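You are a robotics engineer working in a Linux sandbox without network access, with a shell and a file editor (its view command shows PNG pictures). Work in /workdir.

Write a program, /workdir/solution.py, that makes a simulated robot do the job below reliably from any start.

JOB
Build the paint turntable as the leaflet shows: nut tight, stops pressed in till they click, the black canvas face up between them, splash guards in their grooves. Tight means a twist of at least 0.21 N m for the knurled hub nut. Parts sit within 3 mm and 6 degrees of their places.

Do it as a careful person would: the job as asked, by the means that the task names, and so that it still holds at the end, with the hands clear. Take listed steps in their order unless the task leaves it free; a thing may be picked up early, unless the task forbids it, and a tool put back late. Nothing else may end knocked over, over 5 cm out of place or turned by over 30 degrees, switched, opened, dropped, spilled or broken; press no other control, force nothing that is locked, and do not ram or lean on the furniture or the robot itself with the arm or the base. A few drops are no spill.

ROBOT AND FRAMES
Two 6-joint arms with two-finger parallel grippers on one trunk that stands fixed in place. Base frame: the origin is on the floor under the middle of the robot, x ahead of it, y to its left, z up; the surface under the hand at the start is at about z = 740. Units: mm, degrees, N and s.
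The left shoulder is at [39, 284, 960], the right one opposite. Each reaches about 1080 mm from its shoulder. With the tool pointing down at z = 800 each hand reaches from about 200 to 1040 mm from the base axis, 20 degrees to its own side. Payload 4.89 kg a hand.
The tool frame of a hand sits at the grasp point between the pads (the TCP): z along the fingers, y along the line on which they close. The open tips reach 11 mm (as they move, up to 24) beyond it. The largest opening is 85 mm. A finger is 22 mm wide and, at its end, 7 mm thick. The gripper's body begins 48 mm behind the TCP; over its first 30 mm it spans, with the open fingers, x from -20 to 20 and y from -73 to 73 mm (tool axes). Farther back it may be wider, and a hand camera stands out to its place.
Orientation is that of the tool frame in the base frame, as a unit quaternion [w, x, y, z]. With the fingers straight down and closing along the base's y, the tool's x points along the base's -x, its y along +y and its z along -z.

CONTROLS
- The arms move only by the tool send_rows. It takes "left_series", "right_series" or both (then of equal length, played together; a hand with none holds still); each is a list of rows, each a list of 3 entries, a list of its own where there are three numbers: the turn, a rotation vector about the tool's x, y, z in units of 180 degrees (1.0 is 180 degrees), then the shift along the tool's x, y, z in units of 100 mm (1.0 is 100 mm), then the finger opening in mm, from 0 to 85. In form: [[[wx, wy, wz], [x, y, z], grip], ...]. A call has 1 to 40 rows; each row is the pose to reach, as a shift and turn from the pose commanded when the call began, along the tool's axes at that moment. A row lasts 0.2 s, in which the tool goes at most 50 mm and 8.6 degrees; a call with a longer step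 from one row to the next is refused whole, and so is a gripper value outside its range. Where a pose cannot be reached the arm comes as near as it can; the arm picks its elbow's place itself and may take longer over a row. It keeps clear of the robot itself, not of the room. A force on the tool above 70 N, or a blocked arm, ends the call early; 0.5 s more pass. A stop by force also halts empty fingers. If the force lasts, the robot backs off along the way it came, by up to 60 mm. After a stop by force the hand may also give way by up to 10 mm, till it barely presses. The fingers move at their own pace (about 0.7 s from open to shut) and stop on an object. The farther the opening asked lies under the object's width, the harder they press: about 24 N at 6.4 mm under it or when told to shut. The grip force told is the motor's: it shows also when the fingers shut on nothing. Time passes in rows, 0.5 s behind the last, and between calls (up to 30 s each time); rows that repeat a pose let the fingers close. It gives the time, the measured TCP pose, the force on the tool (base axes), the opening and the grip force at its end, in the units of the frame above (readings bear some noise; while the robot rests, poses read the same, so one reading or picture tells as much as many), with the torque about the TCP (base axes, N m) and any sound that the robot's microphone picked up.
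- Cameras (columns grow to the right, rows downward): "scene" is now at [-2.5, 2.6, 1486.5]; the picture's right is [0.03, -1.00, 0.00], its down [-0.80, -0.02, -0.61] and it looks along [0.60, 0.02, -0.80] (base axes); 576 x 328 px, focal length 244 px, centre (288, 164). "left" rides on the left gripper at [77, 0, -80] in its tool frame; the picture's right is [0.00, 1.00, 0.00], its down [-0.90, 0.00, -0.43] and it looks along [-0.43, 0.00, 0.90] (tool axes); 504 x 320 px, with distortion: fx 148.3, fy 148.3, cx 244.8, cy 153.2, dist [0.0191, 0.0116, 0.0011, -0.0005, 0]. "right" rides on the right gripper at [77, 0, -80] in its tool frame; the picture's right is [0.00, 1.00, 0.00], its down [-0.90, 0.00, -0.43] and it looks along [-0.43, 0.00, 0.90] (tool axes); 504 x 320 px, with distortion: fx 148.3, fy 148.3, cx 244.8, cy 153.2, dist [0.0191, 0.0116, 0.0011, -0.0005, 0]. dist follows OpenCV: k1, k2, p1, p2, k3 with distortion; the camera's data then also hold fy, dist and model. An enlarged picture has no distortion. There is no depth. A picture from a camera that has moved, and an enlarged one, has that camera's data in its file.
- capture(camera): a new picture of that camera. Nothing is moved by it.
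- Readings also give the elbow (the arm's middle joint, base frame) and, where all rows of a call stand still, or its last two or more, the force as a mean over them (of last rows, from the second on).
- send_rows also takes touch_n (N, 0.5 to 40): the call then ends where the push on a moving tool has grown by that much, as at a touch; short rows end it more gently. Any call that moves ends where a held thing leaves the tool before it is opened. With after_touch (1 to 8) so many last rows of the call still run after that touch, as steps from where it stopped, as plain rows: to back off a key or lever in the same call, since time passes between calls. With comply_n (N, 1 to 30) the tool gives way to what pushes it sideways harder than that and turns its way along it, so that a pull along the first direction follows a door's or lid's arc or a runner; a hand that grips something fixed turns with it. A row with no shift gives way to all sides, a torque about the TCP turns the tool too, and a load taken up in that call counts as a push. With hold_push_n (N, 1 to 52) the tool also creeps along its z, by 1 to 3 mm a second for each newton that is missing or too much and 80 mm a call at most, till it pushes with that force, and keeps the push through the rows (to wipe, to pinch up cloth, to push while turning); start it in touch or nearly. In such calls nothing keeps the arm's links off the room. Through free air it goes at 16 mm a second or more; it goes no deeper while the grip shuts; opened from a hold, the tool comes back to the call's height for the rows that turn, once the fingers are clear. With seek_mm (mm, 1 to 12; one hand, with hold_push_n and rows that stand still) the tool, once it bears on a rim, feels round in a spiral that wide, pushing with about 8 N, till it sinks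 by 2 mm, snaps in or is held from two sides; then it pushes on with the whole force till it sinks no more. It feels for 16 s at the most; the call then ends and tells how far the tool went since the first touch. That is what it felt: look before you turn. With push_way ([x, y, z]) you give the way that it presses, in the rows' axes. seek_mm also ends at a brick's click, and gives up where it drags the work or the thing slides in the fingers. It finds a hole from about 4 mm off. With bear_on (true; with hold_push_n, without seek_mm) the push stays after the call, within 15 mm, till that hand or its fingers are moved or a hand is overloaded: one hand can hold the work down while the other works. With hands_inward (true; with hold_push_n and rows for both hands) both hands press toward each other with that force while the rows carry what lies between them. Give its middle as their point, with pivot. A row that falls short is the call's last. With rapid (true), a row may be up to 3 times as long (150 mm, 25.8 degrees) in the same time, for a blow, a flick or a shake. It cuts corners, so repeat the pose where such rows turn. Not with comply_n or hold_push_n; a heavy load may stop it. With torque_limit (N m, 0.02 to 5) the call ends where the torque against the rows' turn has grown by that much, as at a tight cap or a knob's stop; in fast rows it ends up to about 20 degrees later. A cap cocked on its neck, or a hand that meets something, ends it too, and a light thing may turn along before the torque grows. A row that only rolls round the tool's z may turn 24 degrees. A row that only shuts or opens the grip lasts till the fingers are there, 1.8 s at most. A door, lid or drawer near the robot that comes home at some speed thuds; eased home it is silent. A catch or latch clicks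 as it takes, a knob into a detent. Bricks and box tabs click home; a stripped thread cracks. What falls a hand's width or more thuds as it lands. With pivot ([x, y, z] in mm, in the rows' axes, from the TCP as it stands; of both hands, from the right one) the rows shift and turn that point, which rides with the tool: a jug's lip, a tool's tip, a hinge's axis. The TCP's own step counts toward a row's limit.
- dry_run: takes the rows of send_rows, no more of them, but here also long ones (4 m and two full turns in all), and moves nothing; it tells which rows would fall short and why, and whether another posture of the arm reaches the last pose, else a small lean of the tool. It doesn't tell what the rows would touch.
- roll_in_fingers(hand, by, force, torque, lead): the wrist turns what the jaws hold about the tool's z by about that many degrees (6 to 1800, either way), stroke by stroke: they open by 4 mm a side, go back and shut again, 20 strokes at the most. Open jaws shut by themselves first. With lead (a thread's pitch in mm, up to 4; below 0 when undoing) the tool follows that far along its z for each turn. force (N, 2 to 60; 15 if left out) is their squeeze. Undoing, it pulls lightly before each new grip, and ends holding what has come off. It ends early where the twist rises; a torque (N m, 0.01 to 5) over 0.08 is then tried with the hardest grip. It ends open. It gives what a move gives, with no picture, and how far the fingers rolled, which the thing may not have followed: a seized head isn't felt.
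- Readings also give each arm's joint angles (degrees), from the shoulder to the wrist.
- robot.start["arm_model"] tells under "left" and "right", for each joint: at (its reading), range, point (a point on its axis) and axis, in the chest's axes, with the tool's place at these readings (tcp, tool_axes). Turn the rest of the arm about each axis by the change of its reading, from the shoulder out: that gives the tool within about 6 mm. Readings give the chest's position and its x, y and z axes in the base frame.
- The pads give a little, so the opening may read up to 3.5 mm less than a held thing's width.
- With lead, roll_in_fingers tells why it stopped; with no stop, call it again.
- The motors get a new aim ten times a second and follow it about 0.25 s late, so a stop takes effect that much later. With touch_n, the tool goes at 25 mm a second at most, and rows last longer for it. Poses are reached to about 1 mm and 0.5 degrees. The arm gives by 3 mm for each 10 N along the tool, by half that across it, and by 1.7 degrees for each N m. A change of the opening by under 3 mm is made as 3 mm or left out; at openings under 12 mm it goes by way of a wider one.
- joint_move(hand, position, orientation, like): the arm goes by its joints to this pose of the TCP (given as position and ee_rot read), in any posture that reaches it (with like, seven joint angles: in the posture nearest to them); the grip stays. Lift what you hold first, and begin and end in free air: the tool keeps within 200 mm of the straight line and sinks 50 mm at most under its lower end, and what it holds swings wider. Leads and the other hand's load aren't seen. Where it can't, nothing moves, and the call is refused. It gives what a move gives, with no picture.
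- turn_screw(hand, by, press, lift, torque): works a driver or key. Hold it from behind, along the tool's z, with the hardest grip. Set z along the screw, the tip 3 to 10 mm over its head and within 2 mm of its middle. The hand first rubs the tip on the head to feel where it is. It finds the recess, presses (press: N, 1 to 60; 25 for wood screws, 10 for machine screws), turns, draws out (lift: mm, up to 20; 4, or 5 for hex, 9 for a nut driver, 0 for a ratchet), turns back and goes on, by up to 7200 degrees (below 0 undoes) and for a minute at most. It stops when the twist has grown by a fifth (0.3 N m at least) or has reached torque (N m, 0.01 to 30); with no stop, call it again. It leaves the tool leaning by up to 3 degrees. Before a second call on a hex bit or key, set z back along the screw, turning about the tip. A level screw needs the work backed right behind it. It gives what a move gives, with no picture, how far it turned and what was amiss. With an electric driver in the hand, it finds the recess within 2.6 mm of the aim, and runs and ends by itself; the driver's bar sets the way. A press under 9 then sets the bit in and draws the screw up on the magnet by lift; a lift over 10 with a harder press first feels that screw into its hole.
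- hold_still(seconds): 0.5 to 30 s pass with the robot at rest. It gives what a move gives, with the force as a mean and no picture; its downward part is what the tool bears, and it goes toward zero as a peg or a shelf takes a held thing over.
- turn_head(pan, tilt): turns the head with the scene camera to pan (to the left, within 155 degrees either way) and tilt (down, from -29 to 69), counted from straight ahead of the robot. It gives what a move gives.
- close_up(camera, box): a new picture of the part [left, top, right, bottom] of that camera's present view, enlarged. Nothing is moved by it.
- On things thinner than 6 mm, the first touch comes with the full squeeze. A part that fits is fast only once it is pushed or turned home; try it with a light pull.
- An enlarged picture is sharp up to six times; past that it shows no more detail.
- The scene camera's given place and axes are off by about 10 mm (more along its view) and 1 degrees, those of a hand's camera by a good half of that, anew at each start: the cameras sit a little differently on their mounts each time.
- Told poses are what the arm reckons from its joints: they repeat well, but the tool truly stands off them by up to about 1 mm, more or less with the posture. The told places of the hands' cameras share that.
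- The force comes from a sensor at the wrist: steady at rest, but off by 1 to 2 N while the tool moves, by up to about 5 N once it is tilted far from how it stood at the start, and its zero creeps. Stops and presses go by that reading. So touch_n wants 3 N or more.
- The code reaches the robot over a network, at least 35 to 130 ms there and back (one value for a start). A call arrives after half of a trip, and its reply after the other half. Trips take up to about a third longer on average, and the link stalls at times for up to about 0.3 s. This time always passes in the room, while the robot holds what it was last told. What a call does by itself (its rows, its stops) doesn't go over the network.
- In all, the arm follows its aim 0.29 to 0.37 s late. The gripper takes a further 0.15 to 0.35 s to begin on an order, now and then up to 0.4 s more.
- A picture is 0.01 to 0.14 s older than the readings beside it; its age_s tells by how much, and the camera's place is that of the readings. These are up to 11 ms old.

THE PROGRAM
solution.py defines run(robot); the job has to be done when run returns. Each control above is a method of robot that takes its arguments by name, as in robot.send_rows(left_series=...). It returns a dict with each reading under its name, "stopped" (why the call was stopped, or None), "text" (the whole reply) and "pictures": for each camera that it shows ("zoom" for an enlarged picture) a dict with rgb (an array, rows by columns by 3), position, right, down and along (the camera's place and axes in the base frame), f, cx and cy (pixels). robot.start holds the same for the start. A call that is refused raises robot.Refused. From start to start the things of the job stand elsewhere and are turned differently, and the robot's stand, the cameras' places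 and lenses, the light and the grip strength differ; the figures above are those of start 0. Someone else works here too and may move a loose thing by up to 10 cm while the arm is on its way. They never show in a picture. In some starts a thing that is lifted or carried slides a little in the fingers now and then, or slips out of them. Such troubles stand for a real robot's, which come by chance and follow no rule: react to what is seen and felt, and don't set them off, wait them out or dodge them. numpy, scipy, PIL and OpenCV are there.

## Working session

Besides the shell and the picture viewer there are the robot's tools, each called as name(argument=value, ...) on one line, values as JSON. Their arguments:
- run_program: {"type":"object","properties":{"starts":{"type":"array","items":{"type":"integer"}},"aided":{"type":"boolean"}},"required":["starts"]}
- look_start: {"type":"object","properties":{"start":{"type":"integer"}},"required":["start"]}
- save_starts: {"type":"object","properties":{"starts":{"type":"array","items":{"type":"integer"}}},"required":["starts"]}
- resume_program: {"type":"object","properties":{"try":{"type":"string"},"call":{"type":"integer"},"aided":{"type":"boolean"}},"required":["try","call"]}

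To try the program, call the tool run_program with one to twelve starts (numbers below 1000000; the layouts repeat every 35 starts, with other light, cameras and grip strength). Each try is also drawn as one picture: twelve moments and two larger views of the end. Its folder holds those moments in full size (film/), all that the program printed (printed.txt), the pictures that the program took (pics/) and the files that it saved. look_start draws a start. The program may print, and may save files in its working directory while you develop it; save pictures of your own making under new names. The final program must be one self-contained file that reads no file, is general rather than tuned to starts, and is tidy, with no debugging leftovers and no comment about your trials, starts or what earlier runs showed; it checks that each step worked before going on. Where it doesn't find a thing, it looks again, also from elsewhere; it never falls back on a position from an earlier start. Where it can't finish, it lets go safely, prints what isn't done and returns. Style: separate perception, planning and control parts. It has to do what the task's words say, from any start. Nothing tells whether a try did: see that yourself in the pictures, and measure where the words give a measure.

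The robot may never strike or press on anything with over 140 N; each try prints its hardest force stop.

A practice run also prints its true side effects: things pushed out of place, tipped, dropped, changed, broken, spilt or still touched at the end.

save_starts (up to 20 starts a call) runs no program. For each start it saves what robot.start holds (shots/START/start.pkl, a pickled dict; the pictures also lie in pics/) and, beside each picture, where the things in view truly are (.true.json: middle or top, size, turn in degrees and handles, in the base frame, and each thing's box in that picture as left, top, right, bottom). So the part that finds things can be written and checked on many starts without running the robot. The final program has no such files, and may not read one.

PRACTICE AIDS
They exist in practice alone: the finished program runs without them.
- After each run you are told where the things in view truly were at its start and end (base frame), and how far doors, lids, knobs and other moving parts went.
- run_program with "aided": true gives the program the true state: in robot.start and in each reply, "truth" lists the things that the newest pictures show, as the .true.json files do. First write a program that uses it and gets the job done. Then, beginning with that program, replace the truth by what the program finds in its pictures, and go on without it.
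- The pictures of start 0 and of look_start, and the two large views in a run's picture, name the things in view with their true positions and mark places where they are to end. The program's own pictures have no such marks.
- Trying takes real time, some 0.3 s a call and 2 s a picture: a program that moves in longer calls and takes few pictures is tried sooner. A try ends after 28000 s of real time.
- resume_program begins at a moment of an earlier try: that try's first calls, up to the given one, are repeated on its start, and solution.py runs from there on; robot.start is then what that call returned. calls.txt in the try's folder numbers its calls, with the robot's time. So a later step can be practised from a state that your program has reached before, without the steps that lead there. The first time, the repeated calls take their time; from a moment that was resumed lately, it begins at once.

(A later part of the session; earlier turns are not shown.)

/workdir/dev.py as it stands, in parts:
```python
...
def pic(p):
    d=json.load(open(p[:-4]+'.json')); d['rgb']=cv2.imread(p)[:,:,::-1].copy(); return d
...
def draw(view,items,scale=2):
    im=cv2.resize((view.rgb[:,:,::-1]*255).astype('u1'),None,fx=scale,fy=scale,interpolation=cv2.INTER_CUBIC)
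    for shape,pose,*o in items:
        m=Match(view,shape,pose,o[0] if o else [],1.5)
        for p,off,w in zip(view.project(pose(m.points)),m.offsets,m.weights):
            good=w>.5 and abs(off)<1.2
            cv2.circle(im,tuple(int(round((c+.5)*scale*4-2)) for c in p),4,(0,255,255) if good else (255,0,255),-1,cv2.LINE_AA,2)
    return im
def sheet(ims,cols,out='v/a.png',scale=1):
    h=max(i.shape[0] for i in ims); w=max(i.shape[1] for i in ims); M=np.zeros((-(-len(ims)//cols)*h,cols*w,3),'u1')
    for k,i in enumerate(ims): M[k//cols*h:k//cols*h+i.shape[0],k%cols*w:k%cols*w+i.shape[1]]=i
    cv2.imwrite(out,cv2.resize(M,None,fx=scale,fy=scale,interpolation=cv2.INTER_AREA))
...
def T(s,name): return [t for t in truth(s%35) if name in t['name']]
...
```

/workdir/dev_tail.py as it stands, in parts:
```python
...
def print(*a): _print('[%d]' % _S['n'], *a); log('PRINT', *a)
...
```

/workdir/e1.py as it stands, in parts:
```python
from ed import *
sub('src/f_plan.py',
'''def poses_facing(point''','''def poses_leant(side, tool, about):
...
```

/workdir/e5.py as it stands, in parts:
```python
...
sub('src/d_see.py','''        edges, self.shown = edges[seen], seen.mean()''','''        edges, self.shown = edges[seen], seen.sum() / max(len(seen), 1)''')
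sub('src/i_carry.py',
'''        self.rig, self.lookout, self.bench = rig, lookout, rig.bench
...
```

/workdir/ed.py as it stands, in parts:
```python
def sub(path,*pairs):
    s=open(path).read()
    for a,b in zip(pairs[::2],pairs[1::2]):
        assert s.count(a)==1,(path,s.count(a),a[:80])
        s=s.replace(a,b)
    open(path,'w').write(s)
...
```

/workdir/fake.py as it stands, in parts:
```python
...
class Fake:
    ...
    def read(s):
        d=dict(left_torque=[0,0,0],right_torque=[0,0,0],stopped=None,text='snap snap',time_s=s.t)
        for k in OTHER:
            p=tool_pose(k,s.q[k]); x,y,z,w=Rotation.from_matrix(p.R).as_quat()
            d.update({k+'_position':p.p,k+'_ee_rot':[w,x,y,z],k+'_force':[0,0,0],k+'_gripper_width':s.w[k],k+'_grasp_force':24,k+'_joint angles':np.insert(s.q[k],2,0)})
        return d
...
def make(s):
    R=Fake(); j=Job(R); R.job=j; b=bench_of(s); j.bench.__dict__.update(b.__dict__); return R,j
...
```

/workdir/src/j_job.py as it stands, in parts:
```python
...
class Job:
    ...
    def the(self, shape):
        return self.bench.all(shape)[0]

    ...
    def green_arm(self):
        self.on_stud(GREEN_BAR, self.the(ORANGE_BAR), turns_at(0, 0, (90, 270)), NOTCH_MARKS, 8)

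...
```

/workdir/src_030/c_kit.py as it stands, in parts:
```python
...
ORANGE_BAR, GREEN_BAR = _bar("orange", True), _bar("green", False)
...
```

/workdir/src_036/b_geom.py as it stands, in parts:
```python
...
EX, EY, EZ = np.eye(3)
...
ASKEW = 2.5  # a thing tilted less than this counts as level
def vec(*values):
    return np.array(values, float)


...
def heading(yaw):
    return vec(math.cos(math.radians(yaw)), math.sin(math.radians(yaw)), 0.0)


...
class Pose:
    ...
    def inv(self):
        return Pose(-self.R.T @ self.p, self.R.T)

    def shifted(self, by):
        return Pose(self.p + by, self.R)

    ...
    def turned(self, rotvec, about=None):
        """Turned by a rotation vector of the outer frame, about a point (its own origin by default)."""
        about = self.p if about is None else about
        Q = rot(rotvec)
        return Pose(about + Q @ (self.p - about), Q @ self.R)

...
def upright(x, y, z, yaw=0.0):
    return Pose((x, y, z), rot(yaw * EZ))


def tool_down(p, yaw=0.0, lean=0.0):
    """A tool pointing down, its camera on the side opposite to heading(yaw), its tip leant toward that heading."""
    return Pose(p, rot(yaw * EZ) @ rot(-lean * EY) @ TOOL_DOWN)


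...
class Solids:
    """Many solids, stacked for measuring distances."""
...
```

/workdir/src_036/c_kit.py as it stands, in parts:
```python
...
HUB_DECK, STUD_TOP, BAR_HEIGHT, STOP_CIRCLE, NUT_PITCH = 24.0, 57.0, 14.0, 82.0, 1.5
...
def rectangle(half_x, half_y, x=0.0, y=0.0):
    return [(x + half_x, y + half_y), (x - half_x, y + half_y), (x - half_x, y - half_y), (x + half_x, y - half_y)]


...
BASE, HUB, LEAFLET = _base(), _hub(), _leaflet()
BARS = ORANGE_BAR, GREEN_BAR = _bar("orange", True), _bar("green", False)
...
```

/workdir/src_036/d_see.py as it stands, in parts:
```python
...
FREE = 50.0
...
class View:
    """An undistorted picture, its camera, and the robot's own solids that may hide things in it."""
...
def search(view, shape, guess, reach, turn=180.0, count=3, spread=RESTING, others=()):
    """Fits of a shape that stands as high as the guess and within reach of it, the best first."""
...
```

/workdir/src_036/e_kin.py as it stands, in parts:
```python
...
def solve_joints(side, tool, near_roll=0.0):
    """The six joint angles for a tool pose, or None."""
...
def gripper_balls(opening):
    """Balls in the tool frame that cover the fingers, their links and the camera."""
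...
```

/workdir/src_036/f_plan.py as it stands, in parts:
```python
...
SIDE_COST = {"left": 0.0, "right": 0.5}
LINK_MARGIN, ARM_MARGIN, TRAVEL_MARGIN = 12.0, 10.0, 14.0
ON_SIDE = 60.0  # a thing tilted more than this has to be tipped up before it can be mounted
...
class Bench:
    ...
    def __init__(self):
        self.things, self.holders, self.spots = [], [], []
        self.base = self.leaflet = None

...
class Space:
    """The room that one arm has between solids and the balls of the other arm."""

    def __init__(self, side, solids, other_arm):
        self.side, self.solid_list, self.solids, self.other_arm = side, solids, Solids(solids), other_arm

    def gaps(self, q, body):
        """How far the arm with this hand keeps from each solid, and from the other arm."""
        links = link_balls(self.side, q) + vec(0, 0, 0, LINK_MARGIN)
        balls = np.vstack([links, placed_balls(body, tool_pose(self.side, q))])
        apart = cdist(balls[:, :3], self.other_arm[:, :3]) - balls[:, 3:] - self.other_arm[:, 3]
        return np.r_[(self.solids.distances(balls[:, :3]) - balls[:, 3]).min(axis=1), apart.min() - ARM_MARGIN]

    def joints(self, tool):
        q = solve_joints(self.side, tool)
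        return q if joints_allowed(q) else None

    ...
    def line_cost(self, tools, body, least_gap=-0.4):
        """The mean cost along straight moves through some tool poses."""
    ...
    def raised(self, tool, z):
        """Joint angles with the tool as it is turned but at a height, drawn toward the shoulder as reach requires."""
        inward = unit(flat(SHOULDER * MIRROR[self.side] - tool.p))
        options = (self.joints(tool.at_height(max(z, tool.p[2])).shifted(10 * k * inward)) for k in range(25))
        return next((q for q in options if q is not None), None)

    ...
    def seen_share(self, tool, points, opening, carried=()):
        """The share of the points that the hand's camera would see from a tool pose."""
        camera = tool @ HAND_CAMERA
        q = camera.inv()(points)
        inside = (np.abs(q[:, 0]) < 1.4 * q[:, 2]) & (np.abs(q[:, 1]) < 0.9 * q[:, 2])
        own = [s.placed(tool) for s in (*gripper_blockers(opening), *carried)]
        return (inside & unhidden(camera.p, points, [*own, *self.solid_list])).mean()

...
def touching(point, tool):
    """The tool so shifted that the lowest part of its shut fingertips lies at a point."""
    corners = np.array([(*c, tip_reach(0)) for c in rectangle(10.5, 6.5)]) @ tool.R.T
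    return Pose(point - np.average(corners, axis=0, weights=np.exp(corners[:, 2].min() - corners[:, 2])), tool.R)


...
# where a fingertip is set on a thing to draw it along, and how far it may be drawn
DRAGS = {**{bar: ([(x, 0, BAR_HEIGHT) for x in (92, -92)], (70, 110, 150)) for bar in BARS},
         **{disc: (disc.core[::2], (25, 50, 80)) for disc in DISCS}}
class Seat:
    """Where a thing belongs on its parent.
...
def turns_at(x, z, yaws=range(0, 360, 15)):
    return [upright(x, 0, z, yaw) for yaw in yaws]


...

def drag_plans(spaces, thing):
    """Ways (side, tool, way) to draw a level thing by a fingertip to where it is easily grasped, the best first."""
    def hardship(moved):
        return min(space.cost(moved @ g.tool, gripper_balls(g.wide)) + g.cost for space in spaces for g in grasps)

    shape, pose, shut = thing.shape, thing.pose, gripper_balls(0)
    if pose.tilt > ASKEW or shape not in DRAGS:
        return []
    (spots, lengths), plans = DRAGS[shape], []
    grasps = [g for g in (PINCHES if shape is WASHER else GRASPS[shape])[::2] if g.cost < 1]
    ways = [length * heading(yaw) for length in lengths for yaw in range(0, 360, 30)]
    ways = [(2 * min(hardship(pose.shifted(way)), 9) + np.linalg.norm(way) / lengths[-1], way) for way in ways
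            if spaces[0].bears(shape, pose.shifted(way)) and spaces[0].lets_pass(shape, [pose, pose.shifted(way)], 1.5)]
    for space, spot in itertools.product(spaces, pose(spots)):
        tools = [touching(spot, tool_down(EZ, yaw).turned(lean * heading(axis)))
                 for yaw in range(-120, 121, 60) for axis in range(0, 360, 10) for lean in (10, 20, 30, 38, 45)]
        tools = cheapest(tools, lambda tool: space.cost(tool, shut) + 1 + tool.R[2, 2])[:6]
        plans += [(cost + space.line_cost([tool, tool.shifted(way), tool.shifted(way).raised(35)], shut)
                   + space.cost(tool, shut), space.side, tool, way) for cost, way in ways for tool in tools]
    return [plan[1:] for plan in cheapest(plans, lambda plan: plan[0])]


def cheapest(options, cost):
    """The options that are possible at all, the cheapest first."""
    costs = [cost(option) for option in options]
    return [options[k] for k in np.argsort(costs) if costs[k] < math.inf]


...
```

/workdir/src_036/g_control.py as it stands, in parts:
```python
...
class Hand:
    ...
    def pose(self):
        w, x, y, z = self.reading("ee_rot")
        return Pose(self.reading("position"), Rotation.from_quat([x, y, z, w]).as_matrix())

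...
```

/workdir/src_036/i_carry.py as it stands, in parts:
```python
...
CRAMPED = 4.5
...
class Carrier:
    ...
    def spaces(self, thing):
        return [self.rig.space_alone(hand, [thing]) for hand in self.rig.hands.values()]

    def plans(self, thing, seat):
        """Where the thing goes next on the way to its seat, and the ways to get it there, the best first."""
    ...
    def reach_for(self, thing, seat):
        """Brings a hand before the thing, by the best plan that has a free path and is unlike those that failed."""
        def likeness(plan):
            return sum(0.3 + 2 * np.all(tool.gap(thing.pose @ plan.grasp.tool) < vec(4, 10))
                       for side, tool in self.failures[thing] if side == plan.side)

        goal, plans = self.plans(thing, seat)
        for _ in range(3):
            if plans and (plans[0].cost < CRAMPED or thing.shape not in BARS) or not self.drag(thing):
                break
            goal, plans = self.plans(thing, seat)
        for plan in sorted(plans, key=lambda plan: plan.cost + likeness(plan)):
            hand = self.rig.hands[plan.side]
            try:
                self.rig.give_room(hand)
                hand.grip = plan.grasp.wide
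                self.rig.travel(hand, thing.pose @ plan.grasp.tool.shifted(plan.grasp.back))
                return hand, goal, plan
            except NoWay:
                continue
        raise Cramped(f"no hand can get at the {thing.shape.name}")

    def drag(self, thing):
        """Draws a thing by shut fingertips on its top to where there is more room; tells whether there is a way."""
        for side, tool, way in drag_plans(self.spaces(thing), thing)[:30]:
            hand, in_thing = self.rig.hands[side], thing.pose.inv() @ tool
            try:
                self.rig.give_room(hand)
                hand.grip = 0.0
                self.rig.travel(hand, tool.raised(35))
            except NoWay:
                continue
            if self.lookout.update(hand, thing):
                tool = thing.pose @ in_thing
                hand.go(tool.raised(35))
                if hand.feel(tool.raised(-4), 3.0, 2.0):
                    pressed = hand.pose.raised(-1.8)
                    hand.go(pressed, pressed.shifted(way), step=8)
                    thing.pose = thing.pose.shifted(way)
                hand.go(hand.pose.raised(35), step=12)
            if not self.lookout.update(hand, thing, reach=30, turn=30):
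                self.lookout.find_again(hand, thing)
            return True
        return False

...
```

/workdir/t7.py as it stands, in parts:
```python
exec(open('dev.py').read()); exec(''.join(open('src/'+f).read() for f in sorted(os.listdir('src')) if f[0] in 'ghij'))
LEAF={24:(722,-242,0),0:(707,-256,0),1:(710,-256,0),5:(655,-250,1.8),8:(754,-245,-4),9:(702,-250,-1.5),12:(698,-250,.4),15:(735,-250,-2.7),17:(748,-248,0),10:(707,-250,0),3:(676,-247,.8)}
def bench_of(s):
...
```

```bash
cd /workdir; cat ed.py; cat > e7.py <<'E'
from ed import *
sub('src/f_plan.py',
'LINK_MARGIN, ARM_MARGIN, TRAVEL_MARGIN = 12.0, 10.0, 14.0',
'LINK_MARGIN, LEAST_LINK_MARGIN, ARM_MARGIN, TRAVEL_MARGIN = 12.0, 3.0, 10.0, 14.0',
'''    def __init__(self, side, solids, other_arm):
        self.side, self.solid_list, self.solids, self.other_arm = side, solids, Solids(solids), other_arm
''','''    def __init__(self, side, solids, other_arm, link_margin=LINK_MARGIN):
        self.side, self.solid_list, self.solids, self.other_arm = side, solids, Solids(solids), other_arm
        self.link_margin = link_margin

    def with_margin(self, link_margin):
        return Space(self.side, self.solid_list, self.other_arm, link_margin)
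''',
'vec(0, 0, 0, LINK_MARGIN)','vec(0, 0, 0, self.link_margin)',
'''DRAGS = {**{bar: ([(x, 0, BAR_HEIGHT) for x in (92, -92)], (70, 110, 150)) for bar in BARS},''',
'''DRAGS = {**{bar: ([(*c, BAR_HEIGHT) for c in rectangle(94, 4)], (70, 110, 150)) for bar in BARS},''',
'def drag_plans(spaces, thing):','def drag_plans(spaces, thing, link_margin):',
'''    for space, spot in itertools.product(spaces, pose(spots)):
        tools = [touching(spot, tool_down(EZ, yaw).turned(lean * heading(axis)))
                 for yaw in range(-120, 121, 60) for axis in range(0, 360, 10) for lean in (10, 20, 30, 38, 45)]
        tools = cheapest(tools, lambda tool: space.cost(tool, shut) + 1 + tool.R[2, 2])[:6]
        plans += [(cost + space.line_cost([tool, tool.shifted(way), tool.shifted(way).raised(35)], shut)
                   + space.cost(tool, shut), space.side, tool, way) for cost, way in ways for tool in tools]
''','''    turns = [tool_down(EZ, yaw).turned(lean * heading(axis)) for yaw in range(-120, 121, 60)
             for axis in range(0, 360, 6) for lean in (10, 20, 30, 38, 45, 52, 58)]
    for space, spot in itertools.product([space.with_margin(link_margin) for space in spaces], pose(spots)):
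        tools = cheapest([touching(spot, turn) for turn in turns], lambda t: space.cost(t, shut) + 1 + t.R[2, 2])
        in_view = (tool for tool in tools if space.seen_share(tool.raised(35), pose(shape.spots), 0) > 0.5)
        for tool, (cost, way) in itertools.product(itertools.islice(in_view, 5), ways):
            path = [tool.raised(35), tool, tool.shifted(way), tool.shifted(way).raised(35)]
            plans.append((cost + space.line_cost(path, shut) + space.cost(tool, shut), space.side, tool, way))
''')
sub('src/i_carry.py',
'''            if plans and (plans[0].cost < CRAMPED or thing.shape not in BARS) or not self.drag(thing):
                break
''','''            if plans and (plans[0].cost < CRAMPED or thing.shape not in BARS):
                break
            if not self.drag(thing, LINK_MARGIN) and (plans or not self.drag(thing, LEAST_LINK_MARGIN)):
                break
''',
'def drag(self, thing):','def drag(self, thing, link_margin):',
'drag_plans(self.spaces(thing), thing)[:30]','drag_plans(self.spaces(thing), thing, link_margin)[:30]')
E
python3 e7.py; cat > t60.py <<'E'
exec(open('fake.py').read().split("\nif __name__=='__main__':\n  for s in")[0])
for s in map(int,sys.argv[1:]):
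  R,j=make(s); b=j.bench
  for f in (j.first_washer,j.bearing,j.hub,j.orange_arm): f()
  g=j.the(GREEN_BAR); sp=j.carrier.spaces(g)
  for m in (12,3):
    t0=time.process_time(); P=drag_plans(sp,g,m); print(s,m,len(P),'%.1fs'%(time.process_time()-t0))
    for side,t,w in P[:4]: print('   ',side,t.p,t.R[:,2],t.R[:,1],w,solve_joints(side,t),solve_joints(side,t.shifted(w)))
  t0=R.t; j.green_arm(); print('ok',R.t-t0)
E
time python3 t60.py 24 17
```

```text
def sub(path,*pairs):
    s=open(path).read()
    for a,b in zip(pairs[::2],pairs[1::2]):
        assert s.count(a)==1,(path,s.count(a),a[:80])
        s=s.replace(a,b)
    open(path,'w').write(s)
def between(path,start,end,new):
    s=open(path).read(); i=s.index(start); j=len(s) if end is None else s.index(end,i)
    open(path,'w').write(s[:i]+new+s[j:])
24 12 0 5.5s
24 3 22 7.3s
    right [ 954.38 -223.41  779.23] [ 0.29 -0.65 -0.71] [ 0.88  0.47 -0.07] [-75.  129.9   0. ] [ 14.58  77.39  30.23 116.91 134.23  70.79] [ 24.14  74.48  33.83 108.17 135.    84.19]
    right [ 954.38 -223.41  779.23] [ 0.29 -0.65 -0.71] [-0.88 -0.47  0.07] [-75.  129.9   0. ] [  14.58   77.39   30.23  116.91  134.23 -109.21] [ 24.14  74.48  33.83 108.17 135.   -95.81]
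    right [ 952.91 -220.79  777.85] [ 0.32 -0.72 -0.62] [ 0.88  0.46 -0.08] [-75.  129.9   0. ] [ 16.01  79.48  29.62 119.19 141.29  71.16] [ 25.6   76.91  31.81 106.68 141.97  86.6 ]
    right [ 953.75 -228.75  777.85] [ 0.32 -0.72 -0.62] [-0.88 -0.46  0.08] [-75.  129.9   0. ] [  15.5    78.98   30.85  120.54  141.2  -109.64] [ 25.11  76.1   33.7  108.38 141.99 -94.2 ]
ok 52.20000000000002
17 12 57 7.0s
    right [ 975.06 -149.05  779.96] [ 0.53 -0.47 -0.71] [0.8  0.56 0.22] [-129.9   75.     0. ] [ 17.28  77.33  34.8  139.19 127.44  67.96] [ 25.38  63.99  62.16 147.18 130.75  77.49]
    right [ 968.8  -156.69  778.74] [ 0.46 -0.41 -0.79] [-0.71  0.36 -0.6 ] [-129.9   75.     0. ] [ 15.67  74.4   37.05 134.13 121.35 -50.77] [ 23.59  61.17  64.08 143.14 124.1  -41.94]
    right [ 974.11 -157.17  780.21] [ 0.53 -0.47 -0.71] [ 0.15  0.87 -0.47] [-129.9   75.     0. ] [ 16.78  76.46  36.7  140.56 127.21   7.4 ] [ 24.87  63.39  63.56 148.39 130.56  16.87]
    right [ 969.44 -156.09  779.38] [ 0.41 -0.46 -0.79] [-0.73  0.35 -0.59] [-129.9   75.     0. ] [ 16.19  76.85  30.79 126.43 123.66 -49.54] [ 24.02  62.31  60.23 136.1  125.84 -40.39]
17 3 59 7.9s
    right [ 974.11 -157.17  780.21] [ 0.53 -0.47 -0.71] [ 0.15  0.87 -0.47] [-129.9   75.     0. ] [ 16.78  76.46  36.7  140.56 127.21   7.4 ] [ 24.87  63.39  63.56 148.39 130.56  16.87]
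    right [ 968.8  -156.69  778.74] [ 0.46 -0.41 -0.79] [-0.71  0.36 -0.6 ] [-129.9   75.     0. ] [ 15.67  74.4   37.05 134.13 121.35 -50.77] [ 23.59  61.17  64.08 143.14 124.1  -41.94]
    right [ 969.44 -156.09  779.38] [ 0.41 -0.46 -0.79] [-0.73  0.35 -0.59] [-129.9   75.     0. ] [ 16.19  76.85  30.79 126.43 123.66 -49.54] [ 24.02  62.31  60.23 136.1  125.84 -40.39]
    right [ 975.74 -155.68  780.01] [ 0.47 -0.53 -0.71] [ 0.15  0.84 -0.53] [-129.9   75.     0. ] [ 17.4   79.45  29.16 131.21 130.01   9.08] [ 25.36  64.74  59.01 139.73 132.65  19.09]
ok 64.10000000000004
real	1m24.982s
user	1m24.387s
sys	0m0.095s
```

```bash
cd /workdir; cat fuzz.py; (python3 fake.py 0 8 9 20 24 > f0.txt 2>&1 &) ; timeout 560 python3 fake.py 15 21 17 25 27 > f1.txt 2>&1; sleep 5; cat f0.txt f1.txt
```

```text
"""fuzz.py seed0 seed1: a part lies somewhere else, as after a fall; can the planner finish its step?"""
src=open('fake.py').read().rsplit('\nif __name__',1)[0]; exec(src)
import builtins
LAY=[0,1,2,3,5,6,7,8,9,10,11,12,13,14,15,16,17,18,19]
def find_again(s,hand,thing): hand.grip=85.; list(itertools.islice(s.near_views(hand,thing),1))
Lookout.find_again=find_again; Lookout.look=lambda s,hand,*a: type("V",(),dict(camera=hand.pose@HAND_CAMERA))
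def setup(seed):
    rng=np.random.default_rng(seed); s=LAY[rng.integers(len(LAY))]; R,j=make(s); b=j.bench
    b.leaflet.pose=b.leaflet.pose.shifted(vec(rng.uniform(-40,40),0,0))
    k=rng.choice([2,2,2,3,3,4,5,7,9]); shape={2:BEARING,3:HUB,4:ORANGE_BAR,5:GREEN_BAR,7:NUT,9:STOP}[k]
    real=j.carrier.mount
    def put(thing,seat): thing.pose=seat.places()[0]; thing.parent=seat.parent
    j.carrier.mount=put
    for name,f in j.steps()[1:min(k,8)]: f()
    if k>8: j.the(NUT).pose=j.the(NUT).pose.at_height(810)
    j.carrier.mount=real
    thing=j.loose(shape); home=thing.pose
    for _ in range(500):
        t=rng.uniform(0,1); p=flat(home.p+t*(b.base.pose.p-home.p))+vec(*rng.normal(0,35,2),0)
        tilt=0
        if shape in (HUB,STOP) and rng.random()<(.4 if shape is HUB else .9): tilt={HUB:[90,130],STOP:[46,125]}[shape][rng.integers(2)]
        if shape is STOP and not tilt: tilt=46
        if shape in (BEARING,NUT) and rng.random()<.15: tilt=90
        Q=rot(rng.uniform(0,360)*EZ)@rot(tilt*EY)
        if shape in BARS: Q=rot(rng.normal(0,40)*EZ)@home.R
        on=np.abs(b.base.pose.inv()(p)[:2]).max()<134
        pose=shape.laid(Q,p+(740+17*on)*EZ); pts=pose(shape.edges[:,:3])
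        if Solids(b.obstacles([thing])).distances(pts+.5*EZ).min()<0.2: continue
        thing.pose=pose; return R,j,k,thing,s,tilt
if __name__=='__main__':
  for seed in range(int(sys.argv[1]),int(sys.argv[2])):
    x=setup(seed)
    if not x: continue
    R,j,k,thing,s,tilt=x; p0=thing.pose; c0=time.process_time(); msgs=[]; print=lambda *a: msgs.append(' '.join(map(str,a)))
    name,f=j.steps()[k]
    if k==9: f=lambda: j.mount(STOP, Seat(j.bars()[0], turns_at(82, BAR_HEIGHT + 1), 9, ring(10, BAR_HEIGHT, 82)[::4, :3], 1.0, 0.3)); j.loose=lambda sh: thing
    try: j.perform(name,f); res='ok'
    except (Missing,Setback) as e: res='FAIL '+repr(e)
    except Exception: res='CRASH '+traceback.format_exc()[-600:]
    rel=j.bench.base.pose.inv()(p0.p)
    builtins.print(seed,'L',s,thing.shape.name[:6],'tilt',tilt,p0.p.round(),'rel',rel[:2].round(),res,'t %.0f cpu %.0f'%(R.t,time.process_time()-c0),msgs[:2] or '',flush=True)
0 23+3 22+2 21+2 34+2 24+2 29+3 20+2 27+1 85+7 34+8 79+11 25+1 168+8 | total 596+53
8 23+2 30+2 32+2 20+2 53+9 29+3 22+2 27+1 88+6 33+8 78+11 24+1 171+10 | total 636+60
9 23+3 23+7 31+2 33+2 25+1 30+2 22+3 28+1 89+10 35+7 82+12 25+1 175+8 | total 627+59
20 22+2 19+2 31+5 48+12 23+2 21+2 21+2 29+1 84+6 32+7 79+10 25+1 167+8 | total 607+60
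15 22+3 31+2 32+2 22+3 23+2 20+2 21+1 28+1 86+5 34+7 79+12 24+1 165+9 | total 594+52
21 23+2 22+2 31+2 21+3 40+14 29+2 22+2 27+1 88+6 32+9 77+11 24+1 171+11 | total 615+66
17 23+3 21+3 26+2 23+10 64+11 21+2 21+3 27+1 88+6 33+8 77+10 24+1 171+8 | total 625+68
25 23+3 24+3 23+2 21+3 34+2 29+3 21+3 26+1 90+7 36+8 78+10 24+1 175+10 | total 612+56
27 lay the green arm across it Cramped('no hand can get at the green cross arm') Traceback (most recent call last):
  File "/workdir/fake.py", line 56, in <module>
    try: j.perform(name,f)
         ~~~~~~~~~^^^^^^^^
  File "<string>", line 1158, in perform
  File "<string>", line 990, in green_arm
  File "<string>", line 975, in on_stud
  File "<string>", line 960, in mount
  File "<string>", line 717, in mount
  File "<string>", line 788, in reach_for
Cramped: no hand can get at the green cross arm

27 22+2 23+2 21+2 20+2 | total 93+29
```

```bash
cd /workdir; cat f0.txt; ls -d runs/03[6-8]*; cat > t59.py <<'E'
exec(open('t7.py').read().split("\nif __name__")[0])
for d in sorted(glob.glob('runs/03[678]_start*')):
    s=int(d.split('start')[1]); t=T(s,'primed')[0]['centre']; ox,oy=t[0]-1025,t[1]-20
    bestf=None
    for p in sorted(glob.glob(d+'/pics/02[3-9]_zoom.png')):
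        v=View(pic(p))
        F=search(v,LEAFLET,upright(707+ox,-252+oy,740),80,8,3,vec(FREE,FREE,2,.7,.7,FREE),[])
        for f in F:
            if not bestf or f.merit>bestf.merit: bestf=f
    f=bestf; print('%d:(%.0f,%.0f,%.1f),'%(s,f.pose.p[0]-ox,f.pose.p[1]-oy,f.pose.yaw),round(f.merit,2))
E
python3 t59.py
```

```text
0 23+3 22+2 21+2 34+2 24+2 29+3 20+2 27+1 85+7 34+8 79+11 25+1 168+8 | total 596+53
8 23+2 30+2 32+2 20+2 53+9 29+3 22+2 27+1 88+6 33+8 78+11 24+1 171+10 | total 636+60
9 23+3 23+7 31+2 33+2 25+1 30+2 22+3 28+1 89+10 35+7 82+12 25+1 175+8 | total 627+59
20 22+2 19+2 31+5 48+12 23+2 21+2 21+2 29+1 84+6 32+7 79+10 25+1 167+8 | total 607+60
runs/036_start20
runs/036_start21
runs/036_start22
runs/037_start24
runs/037_start25
runs/037_start26
runs/037_start27
20:(736,-240,-0.9), 0.99
21:(703,-262,-0.2), 0.95
22:(732,-267,0.4), 0.93
24:(722,-242,-0.2), 0.97
25:(681,-257,0.1), 0.9
26:(705,-244,0.0), 1.0
27:(613,-249,0.9), 0.87
```

```bash
cd /workdir; sed -i 's/^LEAF={24:(722,-242,0),/LEAF={20:(736,-240,-0.9),21:(703,-262,-0.2),22:(732,-267,0.4),24:(722,-242,-0.2),25:(681,-257,0.1),26:(705,-244,0.0),27:(613,-249,0.9),/' t7.py; cat f0.txt | tail -2; ps aux | grep fake | head; (python3 fake.py 27 22 > f2.txt 2>&1 &); python3 fake.py 24 26; sleep 3; cat f2.txt
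```

```text
9 23+3 23+7 31+2 33+2 25+1 30+2 22+3 28+1 89+10 35+7 82+12 25+1 175+8 | total 627+59
20 22+2 19+2 31+5 48+12 23+2 21+2 21+2 29+1 84+6 32+7 79+10 25+1 167+8 | total 607+60
agent    13311  0.0  0.0   4320  2692 ?        S    04:17   0:00 grep fake
24 23+3 21+3 20+2 21+2 52+16 29+3 21+2 27+1 88+6 33+7 77+13 24+1 171+10 | total 616+70
26 23+3 19+2 22+2 22+2 34+2 29+3 21+3 26+1 87+7 33+8 77+13 24+1 169+8 | total 591+57
27 lay the green arm across it Cramped('no hand can get at the green cross arm') Traceback (most recent call last):
  File "/workdir/fake.py", line 56, in <module>
    try: j.perform(name,f)
         ~~~~~~~~~^^^^^^^^
  File "<string>", line 1158, in perform
  File "<string>", line 990, in green_arm
  File "<string>", line 975, in on_stud
  File "<string>", line 960, in mount
  File "<string>", line 717, in mount
  File "<string>", line 788, in reach_for
Cramped: no hand can get at the green cross arm

27 22+2 23+3 21+2 20+2 | total 93+32
22 23+2 19+2 31+2 32+3 34+3 29+3 21+3 27+1 88+6 32+8 77+13 24+1 171+10 | total 615+57
```

```bash
cd /workdir; cat runs/037_start27/printed.txt; cat > t59.py <<'E'
exec(open('t7.py').read().split("\nif __name__")[0])
d='runs/037_start27'
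P=sorted(glob.glob(d+'/pics/0[0-3]?_zoom.png')); print(P)
ims=[cv2.imread(P[0])]
for p in P[6:8]:
    v=View(pic(p))
    F=search(v,LEAFLET,upright(640,-100,740),120,8,3,vec(FREE,FREE,2,.7,.7,FREE),[])
    f=max(F,key=lambda f:f.merit); print(p,f.pose.p,f.pose.yaw,f.merit)
    ims.append(draw(v,[(LEAFLET,f.pose)],1))
sheet(ims,2)
E
python3 t59.py
```

```text
stop: what the left hand held slipped out
stop: what the left hand held slipped out
['runs/037_start27/pics/009_zoom.png', 'runs/037_start27/pics/012_zoom.png', 'runs/037_start27/pics/015_zoom.png', 'runs/037_start27/pics/017_zoom.png', 'runs/037_start27/pics/020_zoom.png', 'runs/037_start27/pics/022_zoom.png', 'runs/037_start27/pics/025_zoom.png', 'runs/037_start27/pics/030_zoom.png', 'runs/037_start27/pics/033_zoom.png', 'runs/037_start27/pics/035_zoom.png', 'runs/037_start27/pics/038_zoom.png']
runs/037_start27/pics/025_zoom.png [613.38 -98.66 737.04] 0.9305493549163861 0.8730878074076343
runs/037_start27/pics/030_zoom.png [543.82 -55.92 740.01] 0.5836574398026442 0.585558181961766
```

View /workdir/v/a.png

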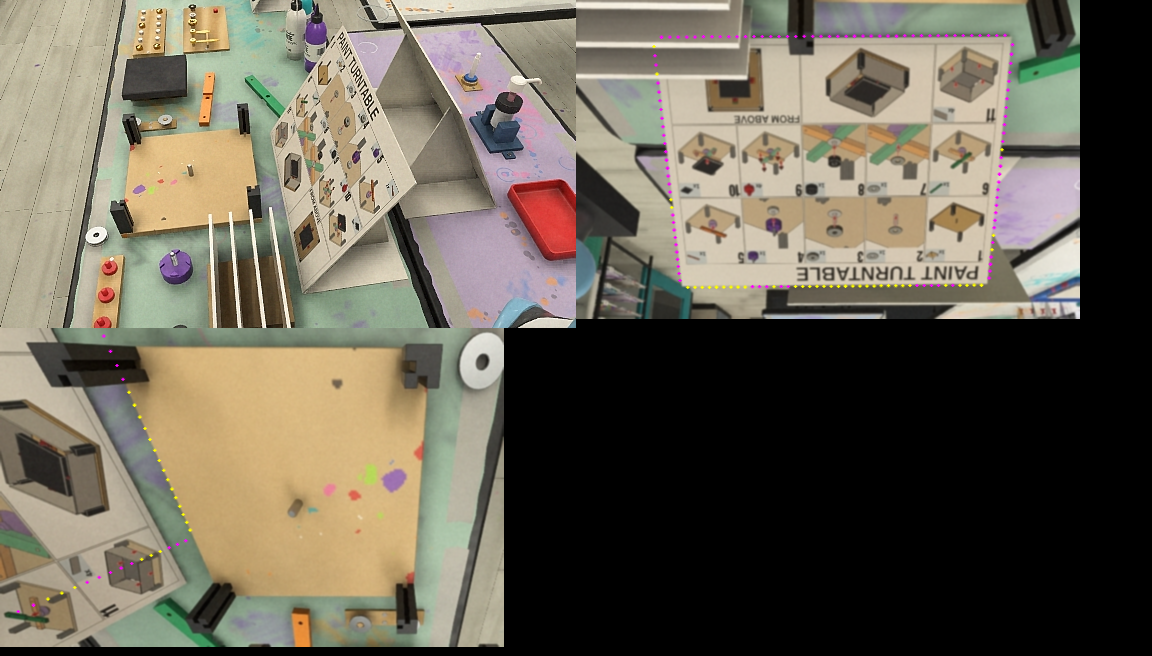

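```bash
cd /workdir; cat > t60.py <<'E'
exec(open('fake.py').read().split("\nif __name__=='__main__':\n  for s in")[0])
for s in map(int,sys.argv[1:]):
  R,j=make(s); b=j.bench
  for f in (j.first_washer,j.bearing,j.hub,j.orange_arm): f()
  g=j.the(GREEN_BAR); sp=j.carrier.spaces(g)
  seat=Seat(j.the(ORANGE_BAR),turns_at(0,0,(90,270)),33)
  P=j.carrier.plans(g,seat)[1]; print('grasps',[(p.side,round(p.cost,1)) for p in P])
  for m in (12,3):
    t0=time.process_time(); P=drag_plans(sp,g,m); print(s,m,len(P),'%.1fs'%(time.process_time()-t0))
    for side,t,w in P[:4]: print('   ',side,t.p,t.R[:,2],t.R[:,1],w,solve_joints(side,t),solve_joints(side,t.shifted(w)))
  shut=gripper_balls(0)
  for s_ in sp:
   for x in (-94,-70,-45,-20,20,45,70,94):
    spot=g.pose(vec(x,0,BAR_HEIGHT)); L=[]
    for yaw in range(-120,121,60):
      for axis in range(0,360,10):
        for lean in (10,20,30,38,45,52,60):
          t=touching(spot,tool_down(EZ,yaw).turned(lean*heading(axis)))
          q=s_.joints(t)
          if q is not None:
            gp=s_.gaps(q,shut); L.append((round(float(gp.min()),1),yaw,axis,lean,[(int(i),round(gp[i])) for i in np.where(gp<0)[0]],q.round()))
    L.sort(key=lambda l:-l[0]); print(s_.side,x,spot,sum(l[0]>0 for l in L),L[:1])
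E
time python3 t60.py 27; sed -n 95,150p runs/037_start27/calls.txt | tr '\n' ';'
```

```text
grasps []
27 12 0 11.2s
27 3 0 11.0s
left -94 [1036.87  -62.77  754.  ] 0 []
left -70 [1014.95  -72.53  754.  ] 0 [(-0.7, -120, 240, 45, [(8, -1)], array([ 18.,  90.,  11., 146.,  82., -98.]))]
left -45 [992.11 -82.7  754.  ] 27 [(16.0, -60, 260, 45, [], array([ 24.,  90.,  11., 146., 100., -40.]))]
left -20 [969.27 -92.87 754.  ] 57 [(15.8, -120, 210, 38, [], array([ 16.,  88.,  10., 127.,  65., -97.]))]
left 20 [ 932.73 -109.13  754.  ] 66 [(15.9, -120, 190, 45, [], array([ 14.,  86.,  16., 124.,  50., -97.]))]
left 45 [ 909.89 -119.3   754.  ] 48 [(15.9, -60, 180, 52, [], array([ 13.,  87.,  15., 118.,  40., -39.]))]
left 70 [ 887.05 -129.47  754.  ] 39 [(15.6, -120, 200, 30, [], array([ 20.,  76.,  29., 126.,  68., -95.]))]
left 94 [ 865.13 -139.23  754.  ] 24 [(14.8, 0, 200, 20, [], array([ 23.,  82.,  14., 109.,  76.,  25.]))]
right -94 [1036.87  -62.77  754.  ] 0 [(-88.9, 0, 260, 45, [(2, -89), (3, -83), (4, -11), (12, -55)], array([ 17.,  86.,  19., 147., 109.,  10.]))]
right -70 [1014.95  -72.53  754.  ] 0 [(-72.1, 0, 250, 45, [(2, -72), (3, -68), (4, -1), (12, -55)], array([ 19.,  83.,  25., 146., 116.,  10.]))]
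right -45 [992.11 -82.7  754.  ] 0 [(-56.4, -120, 250, 38, [(2, -56), (3, -55), (12, -52)], array([ 18.,  78.,  31., 141., 112., 132.]))]
right -20 [969.27 -92.87 754.  ] 0 [(-40.9, -120, 230, 45, [(2, -41), (3, -40), (12, -36)], array([ 21.,  78.,  33., 137., 128., 132.]))]
right 20 [ 932.73 -109.13  754.  ] 0 [(-22.1, -120, 220, 45, [(2, -22), (3, -21), (11, -4), (12, -17)], array([ 22.,  74.,  40., 131., 132., 135.]))]
right 45 [ 909.89 -119.3   754.  ] 0 [(-14.2, -120, 210, 45, [(2, -14), (3, -14), (11, -6), (12, -9)], array([ 22.,  73.,  38., 119., 134., 139.]))]
right 70 [ 887.05 -129.47  754.  ] 0 [(-8.3, 0, 210, 45, [(2, -8), (3, -8), (11, -8), (12, -3)], array([ 22.,  71.,  44., 122., 134.,  19.]))]
right 94 [ 865.13 -139.23  754.  ] 0 [(-5.6, 0, 200, 38, [(2, -6), (3, -5), (12, -1)], array([ 21.,  69.,  42., 111., 128.,  21.]))]
95 214.8 s send_rows;96 216.1 s send_rows;97 217.1 s send_rows;98 217.2 s close_up;99 218.3 s send_rows;100 218.4 s close_up;101 219.4 s send_rows;102 222.8 s send_rows;103 224.1 s send_rows;104 226.4 s send_rows;105 226.6 s close_up;106 230.3 s send_rows;107 230.5 s close_up;108 233.7 s send_rows;109 235.7 s send_rows;110 237.8 s send_rows;111 240.5 s send_rows;112 240.6 s close_up;113 242.3 s send_rows;114 242.3 s close_up;115 244.5 s send_rows;116 248.9 s send_rows;117 250.2 s send_rows;118 251.9 s send_rows;119 252.0 s close_up;120 260.0 s send_rows;121 260.0 s close_up;122 261.0 s send_rows;123 265.7 s send_rows;124 267.4 s send_rows;125 267.5 s close_up;126 272.3 s send_rows;127 272.4 s close_up;128 273.4 s send_rows;129 278.4 s send_rows;130 283.6 s send_rows;131 285.2 s send_rows;132 285.3 s close_up;133 288.5 s send_rows;134 288.5 s close_up;135 291.7 s send_rows;136 293.9 s send_rows;137 296.0 s send_rows;138 302.3 s send_rows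;139 302.4 s close_up;140 304.0 s send_rows;141 304.1 s close_up;142 306.3 s send_rows;143 307.2 s send_rows;144 308.1 s send_rows;145 312.7 s send_rows;146 313.8 s send_rows;147 315.5 s send_rows;148 315.6 s close_up;149 321.6 s send_rows;150 321.7 s close_up;
real	0m41.231s
user	0m41.287s
sys	0m0.088s
```

View /workdir/runs/037_start27/film.png

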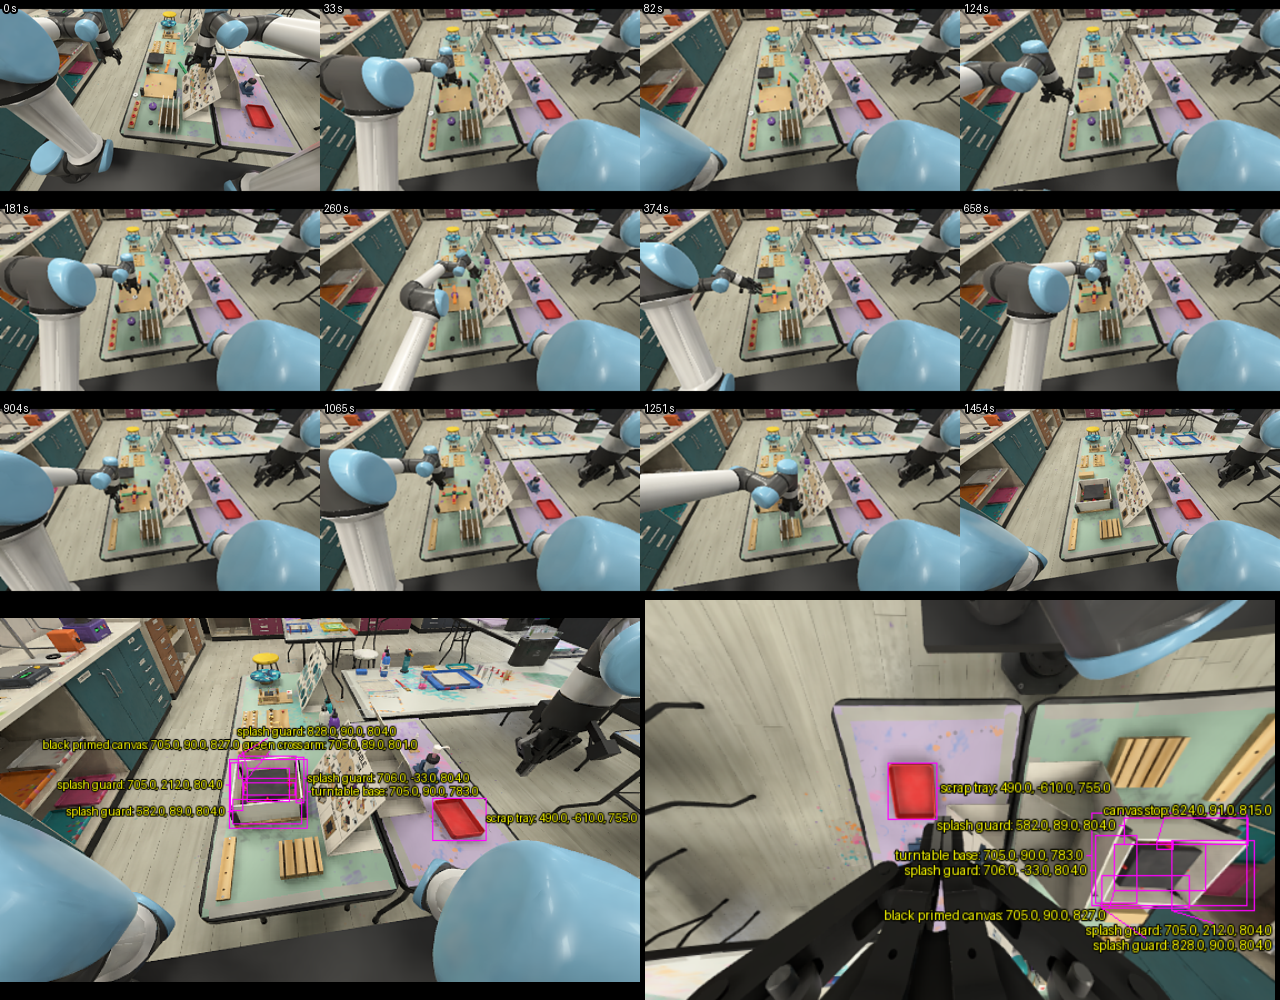

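```bash
cd /workdir; cat > e7.py <<'E'
from ed import *
sub('src/f_plan.py',
'''DRAGS = {**{bar: ([(*c, BAR_HEIGHT) for c in rectangle(94, 4)], (70, 110, 150)) for bar in BARS},''',
'''DRAGS = {**{bar: ([(*c, BAR_HEIGHT) for c in rectangle(94, 4) + [(55, 0), (-55, 0)]], (70, 110, 150)) for bar in BARS},''',
'''        tools = cheapest([touching(spot, turn) for turn in turns], lambda t: space.cost(t, shut) + 1 + t.R[2, 2])
        in_view = (tool for tool in tools if space.seen_share(tool.raised(35), pose(shape.spots), 0) > 0.5)
        for tool, (cost, way) in itertools.product(itertools.islice(in_view, 5), ways):
            path = [tool.raised(35), tool, tool.shifted(way), tool.shifted(way).raised(35)]
            plans.append((cost + space.line_cost(path, shut) + space.cost(tool, shut), space.side, tool, way))
''','''        tools = cheapest([touching(spot, turn) for turn in turns], lambda t: space.cost(t, shut) + 1 + t.R[2, 2])
        for tool in cheapest(tools[:30], functools.partial(approach, space))[:5]:
            first = approach(space, tool)
            plans += [(first + cost + space.line_cost([tool, tool.shifted(way), tool.shifted(way).raised(35)], shut),
                       space.side, tool, way) for cost, way in ways]
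''',
'''    shape, pose, shut = thing.shape, thing.pose, gripper_balls(0)
    if pose.tilt > ASKEW or shape not in DRAGS:
''','''    def approach(space, tool):
        unseen = 1 - space.seen_share(tool.raised(35), pose(shape.spots), 0)
        return space.line_cost([tool.raised(35), tool], shut) + 2 * unseen + 1 + tool.R[2, 2]

    shape, pose, shut = thing.shape, thing.pose, gripper_balls(0)
    if pose.tilt > ASKEW or shape not in DRAGS:
''')
E
python3 e7.py; cat > t60.py <<'E'
exec(open('fake.py').read().split("\nif __name__=='__main__':\n  for s in")[0])
for s in map(int,sys.argv[1:]):
  R,j=make(s); b=j.bench
  for f in (j.first_washer,j.bearing,j.hub,j.orange_arm): f()
  g=j.the(GREEN_BAR); sp=j.carrier.spaces(g)
  for m in (12,3):
    t0=time.process_time(); P=drag_plans(sp,g,m); print(s,m,len(P),'%.1fs'%(time.process_time()-t0))
    for side,t,w in P[:3]: print('   ',side,g.pose.inv()(t(25*EZ)),t.R[:,2],w,solve_joints(side,t),solve_joints(side,t.shifted(w)),sp[side=='right'].seen_share(t.raised(35),g.pose(g.shape.spots),0).round(2))
    if P: break
  t0=R.t; j.green_arm(); print('ok',R.t-t0,flush=True)
E
(python3 t60.py 27 17 20 > f0.txt 2>&1 &) ; python3 t60.py 24 8 21; sleep 5; cat f0.txt
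```

```text
24 12 0 6.6s
24 3 24 8.6s
    right [-93.34  -3.82  21.56] [ 0.29 -0.65 -0.71] [-75.  129.9   0. ] [ 14.58  77.39  30.23 116.91 134.23  70.79] [ 24.14  74.48  33.83 108.17 135.    84.19] 1.0
    right [-93.34 -11.82  21.56] [ 0.29 -0.65 -0.71] [-75.  129.9   0. ] [ 14.06  76.9   31.38 118.07 134.15  70.09] [ 23.64  73.73  35.53 109.62 135.    83.49] 1.0
    right [-93.34  -3.82  21.56] [ 0.29 -0.65 -0.71] [-75.  129.9   0. ] [  14.58   77.39   30.23  116.91  134.23 -109.21] [ 24.14  74.48  33.83 108.17 135.   -95.81] 0.83
ok 52.20000000000002
8 12 37 6.9s
    right [89.37  2.33 21.56] [ 0.42 -0.57 -0.71] [-75.  129.9   0. ] [ 16.01  73.3   41.45 133.62 131.64  68.78] [ 25.92  71.26  43.37 124.56 134.12  81.89] 1.0
    right [89.34  3.23 20.55] [ 0.36 -0.5  -0.79] [-75.  129.9   0. ] [ 14.43  71.88  40.44 128.35 124.93  69.36] [ 24.26  69.57  43.43 122.03 127.07  81.23] 1.0
    right [89.37 10.33 21.56] [ 0.42 -0.57 -0.71] [-75.  129.9   0. ] [ 15.48  73.11  41.97 134.41 131.47  68.1 ] [ 25.4   70.84  44.42 125.68 134.03  81.17] 1.0
ok 52.79999999999998
21 12 124 14.4s
    right [53.42  8.98 19.2 ] [ 0.25 -0.43 -0.87] [-55.    95.26   0.  ] [ 13.96  69.67  40.17 118.9  118.72  71.63] [ 21.1   67.67  43.24 116.02 119.6   79.75] 1.0
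    right [55.37  9.31 19.28] [ 0.2  -0.46 -0.87] [-55.    95.26   0.  ] [ 14.13  71.63  35.17 112.45 119.51  72.64] [ 21.17  69.54  38.42 109.6  119.96  80.73] 1.0
    right [51.47  8.63 19.28] [ 0.29 -0.4  -0.87] [-55.    95.26   0.  ] [ 13.69  68.04  44.43 124.83 117.55  70.65] [ 20.92  66.09  47.45 122.08 118.87  78.72] 1.0
ok 40.500000000000014
27 12 16 15.6s
    left [88.77 12.29 17.99] [ 0.1  -0.49 -0.87] [  0. 110.   0.] [ 20.52  77.29  26.58 121.11  65.07  24.36] [ 13.56  66.41  48.49 128.89  63.19  16.91] 0.25
    left [-60.51   6.76  22.52] [ 0.57 -0.42 -0.71] [  0. 110.   0.] [ 17.5   87.49  16.7  147.67  77.04 -37.31] [ 10.35  75.68  41.78 159.49  72.17 -42.76] 0.86
    left [-60.34   6.9   22.64] [ 0.61 -0.35 -0.71] [  0. 110.   0.] [ 18.76  87.18  17.52 149.15  82.08 -38.  ] [ 11.62  75.36  42.77 161.63  77.12 -43.22] 0.83
ok 39.500000000000014
17 12 68 7.2s
    right [85.23 -0.47 21.14] [ 0.46 -0.41 -0.79] [-129.9   75.     0. ] [ 15.85  76.42  32.43 131.42 121.42  69.43] [ 23.7   62.24  61.38 141.44 124.13  78.19] 1.0
    right [85.8  -1.19 22.28] [ 0.53 -0.47 -0.71] [-129.9   75.     0. ] [ 17.28  77.33  34.8  139.19 127.44  67.96] [ 25.38  63.99  62.16 147.18 130.75  77.49] 1.0
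    right [85.23  7.53 21.14] [ 0.46 -0.41 -0.79] [-129.9   75.     0. ] [ 15.37  75.5   34.44 132.78 121.23  68.91] [ 23.21  61.63  62.78 142.55 123.98  77.62] 1.0
ok 63.90000000000005
20 12 14 10.0s
    left [-86.7    4.46  17.96] [ 0.28 -0.2  -0.94] [-60.62  35.     0.  ] [ 14.9   75.64  27.43 121.83  82.93  16.07] [ 13.62  62.14  55.46 136.21  82.52  14.85] 1.0
    left [-87.02   4.51  17.94] [ 0.3  -0.17 -0.94] [-60.62  35.     0.  ] [ 15.46  75.35  28.22 122.97  85.08  16.31] [ 14.23  62.03  55.89 137.22  84.67  15.14] 1.0
    left [-47.78   7.78  20.02] [ 0.4  -0.29 -0.87] [-35.    60.62   0.  ] [ 16.06  75.82  32.09 136.4   80.18  18.56] [ 12.66  65.37  54.08 147.38  78.57  15.51] 1.0
ok 23.40000000000002
```

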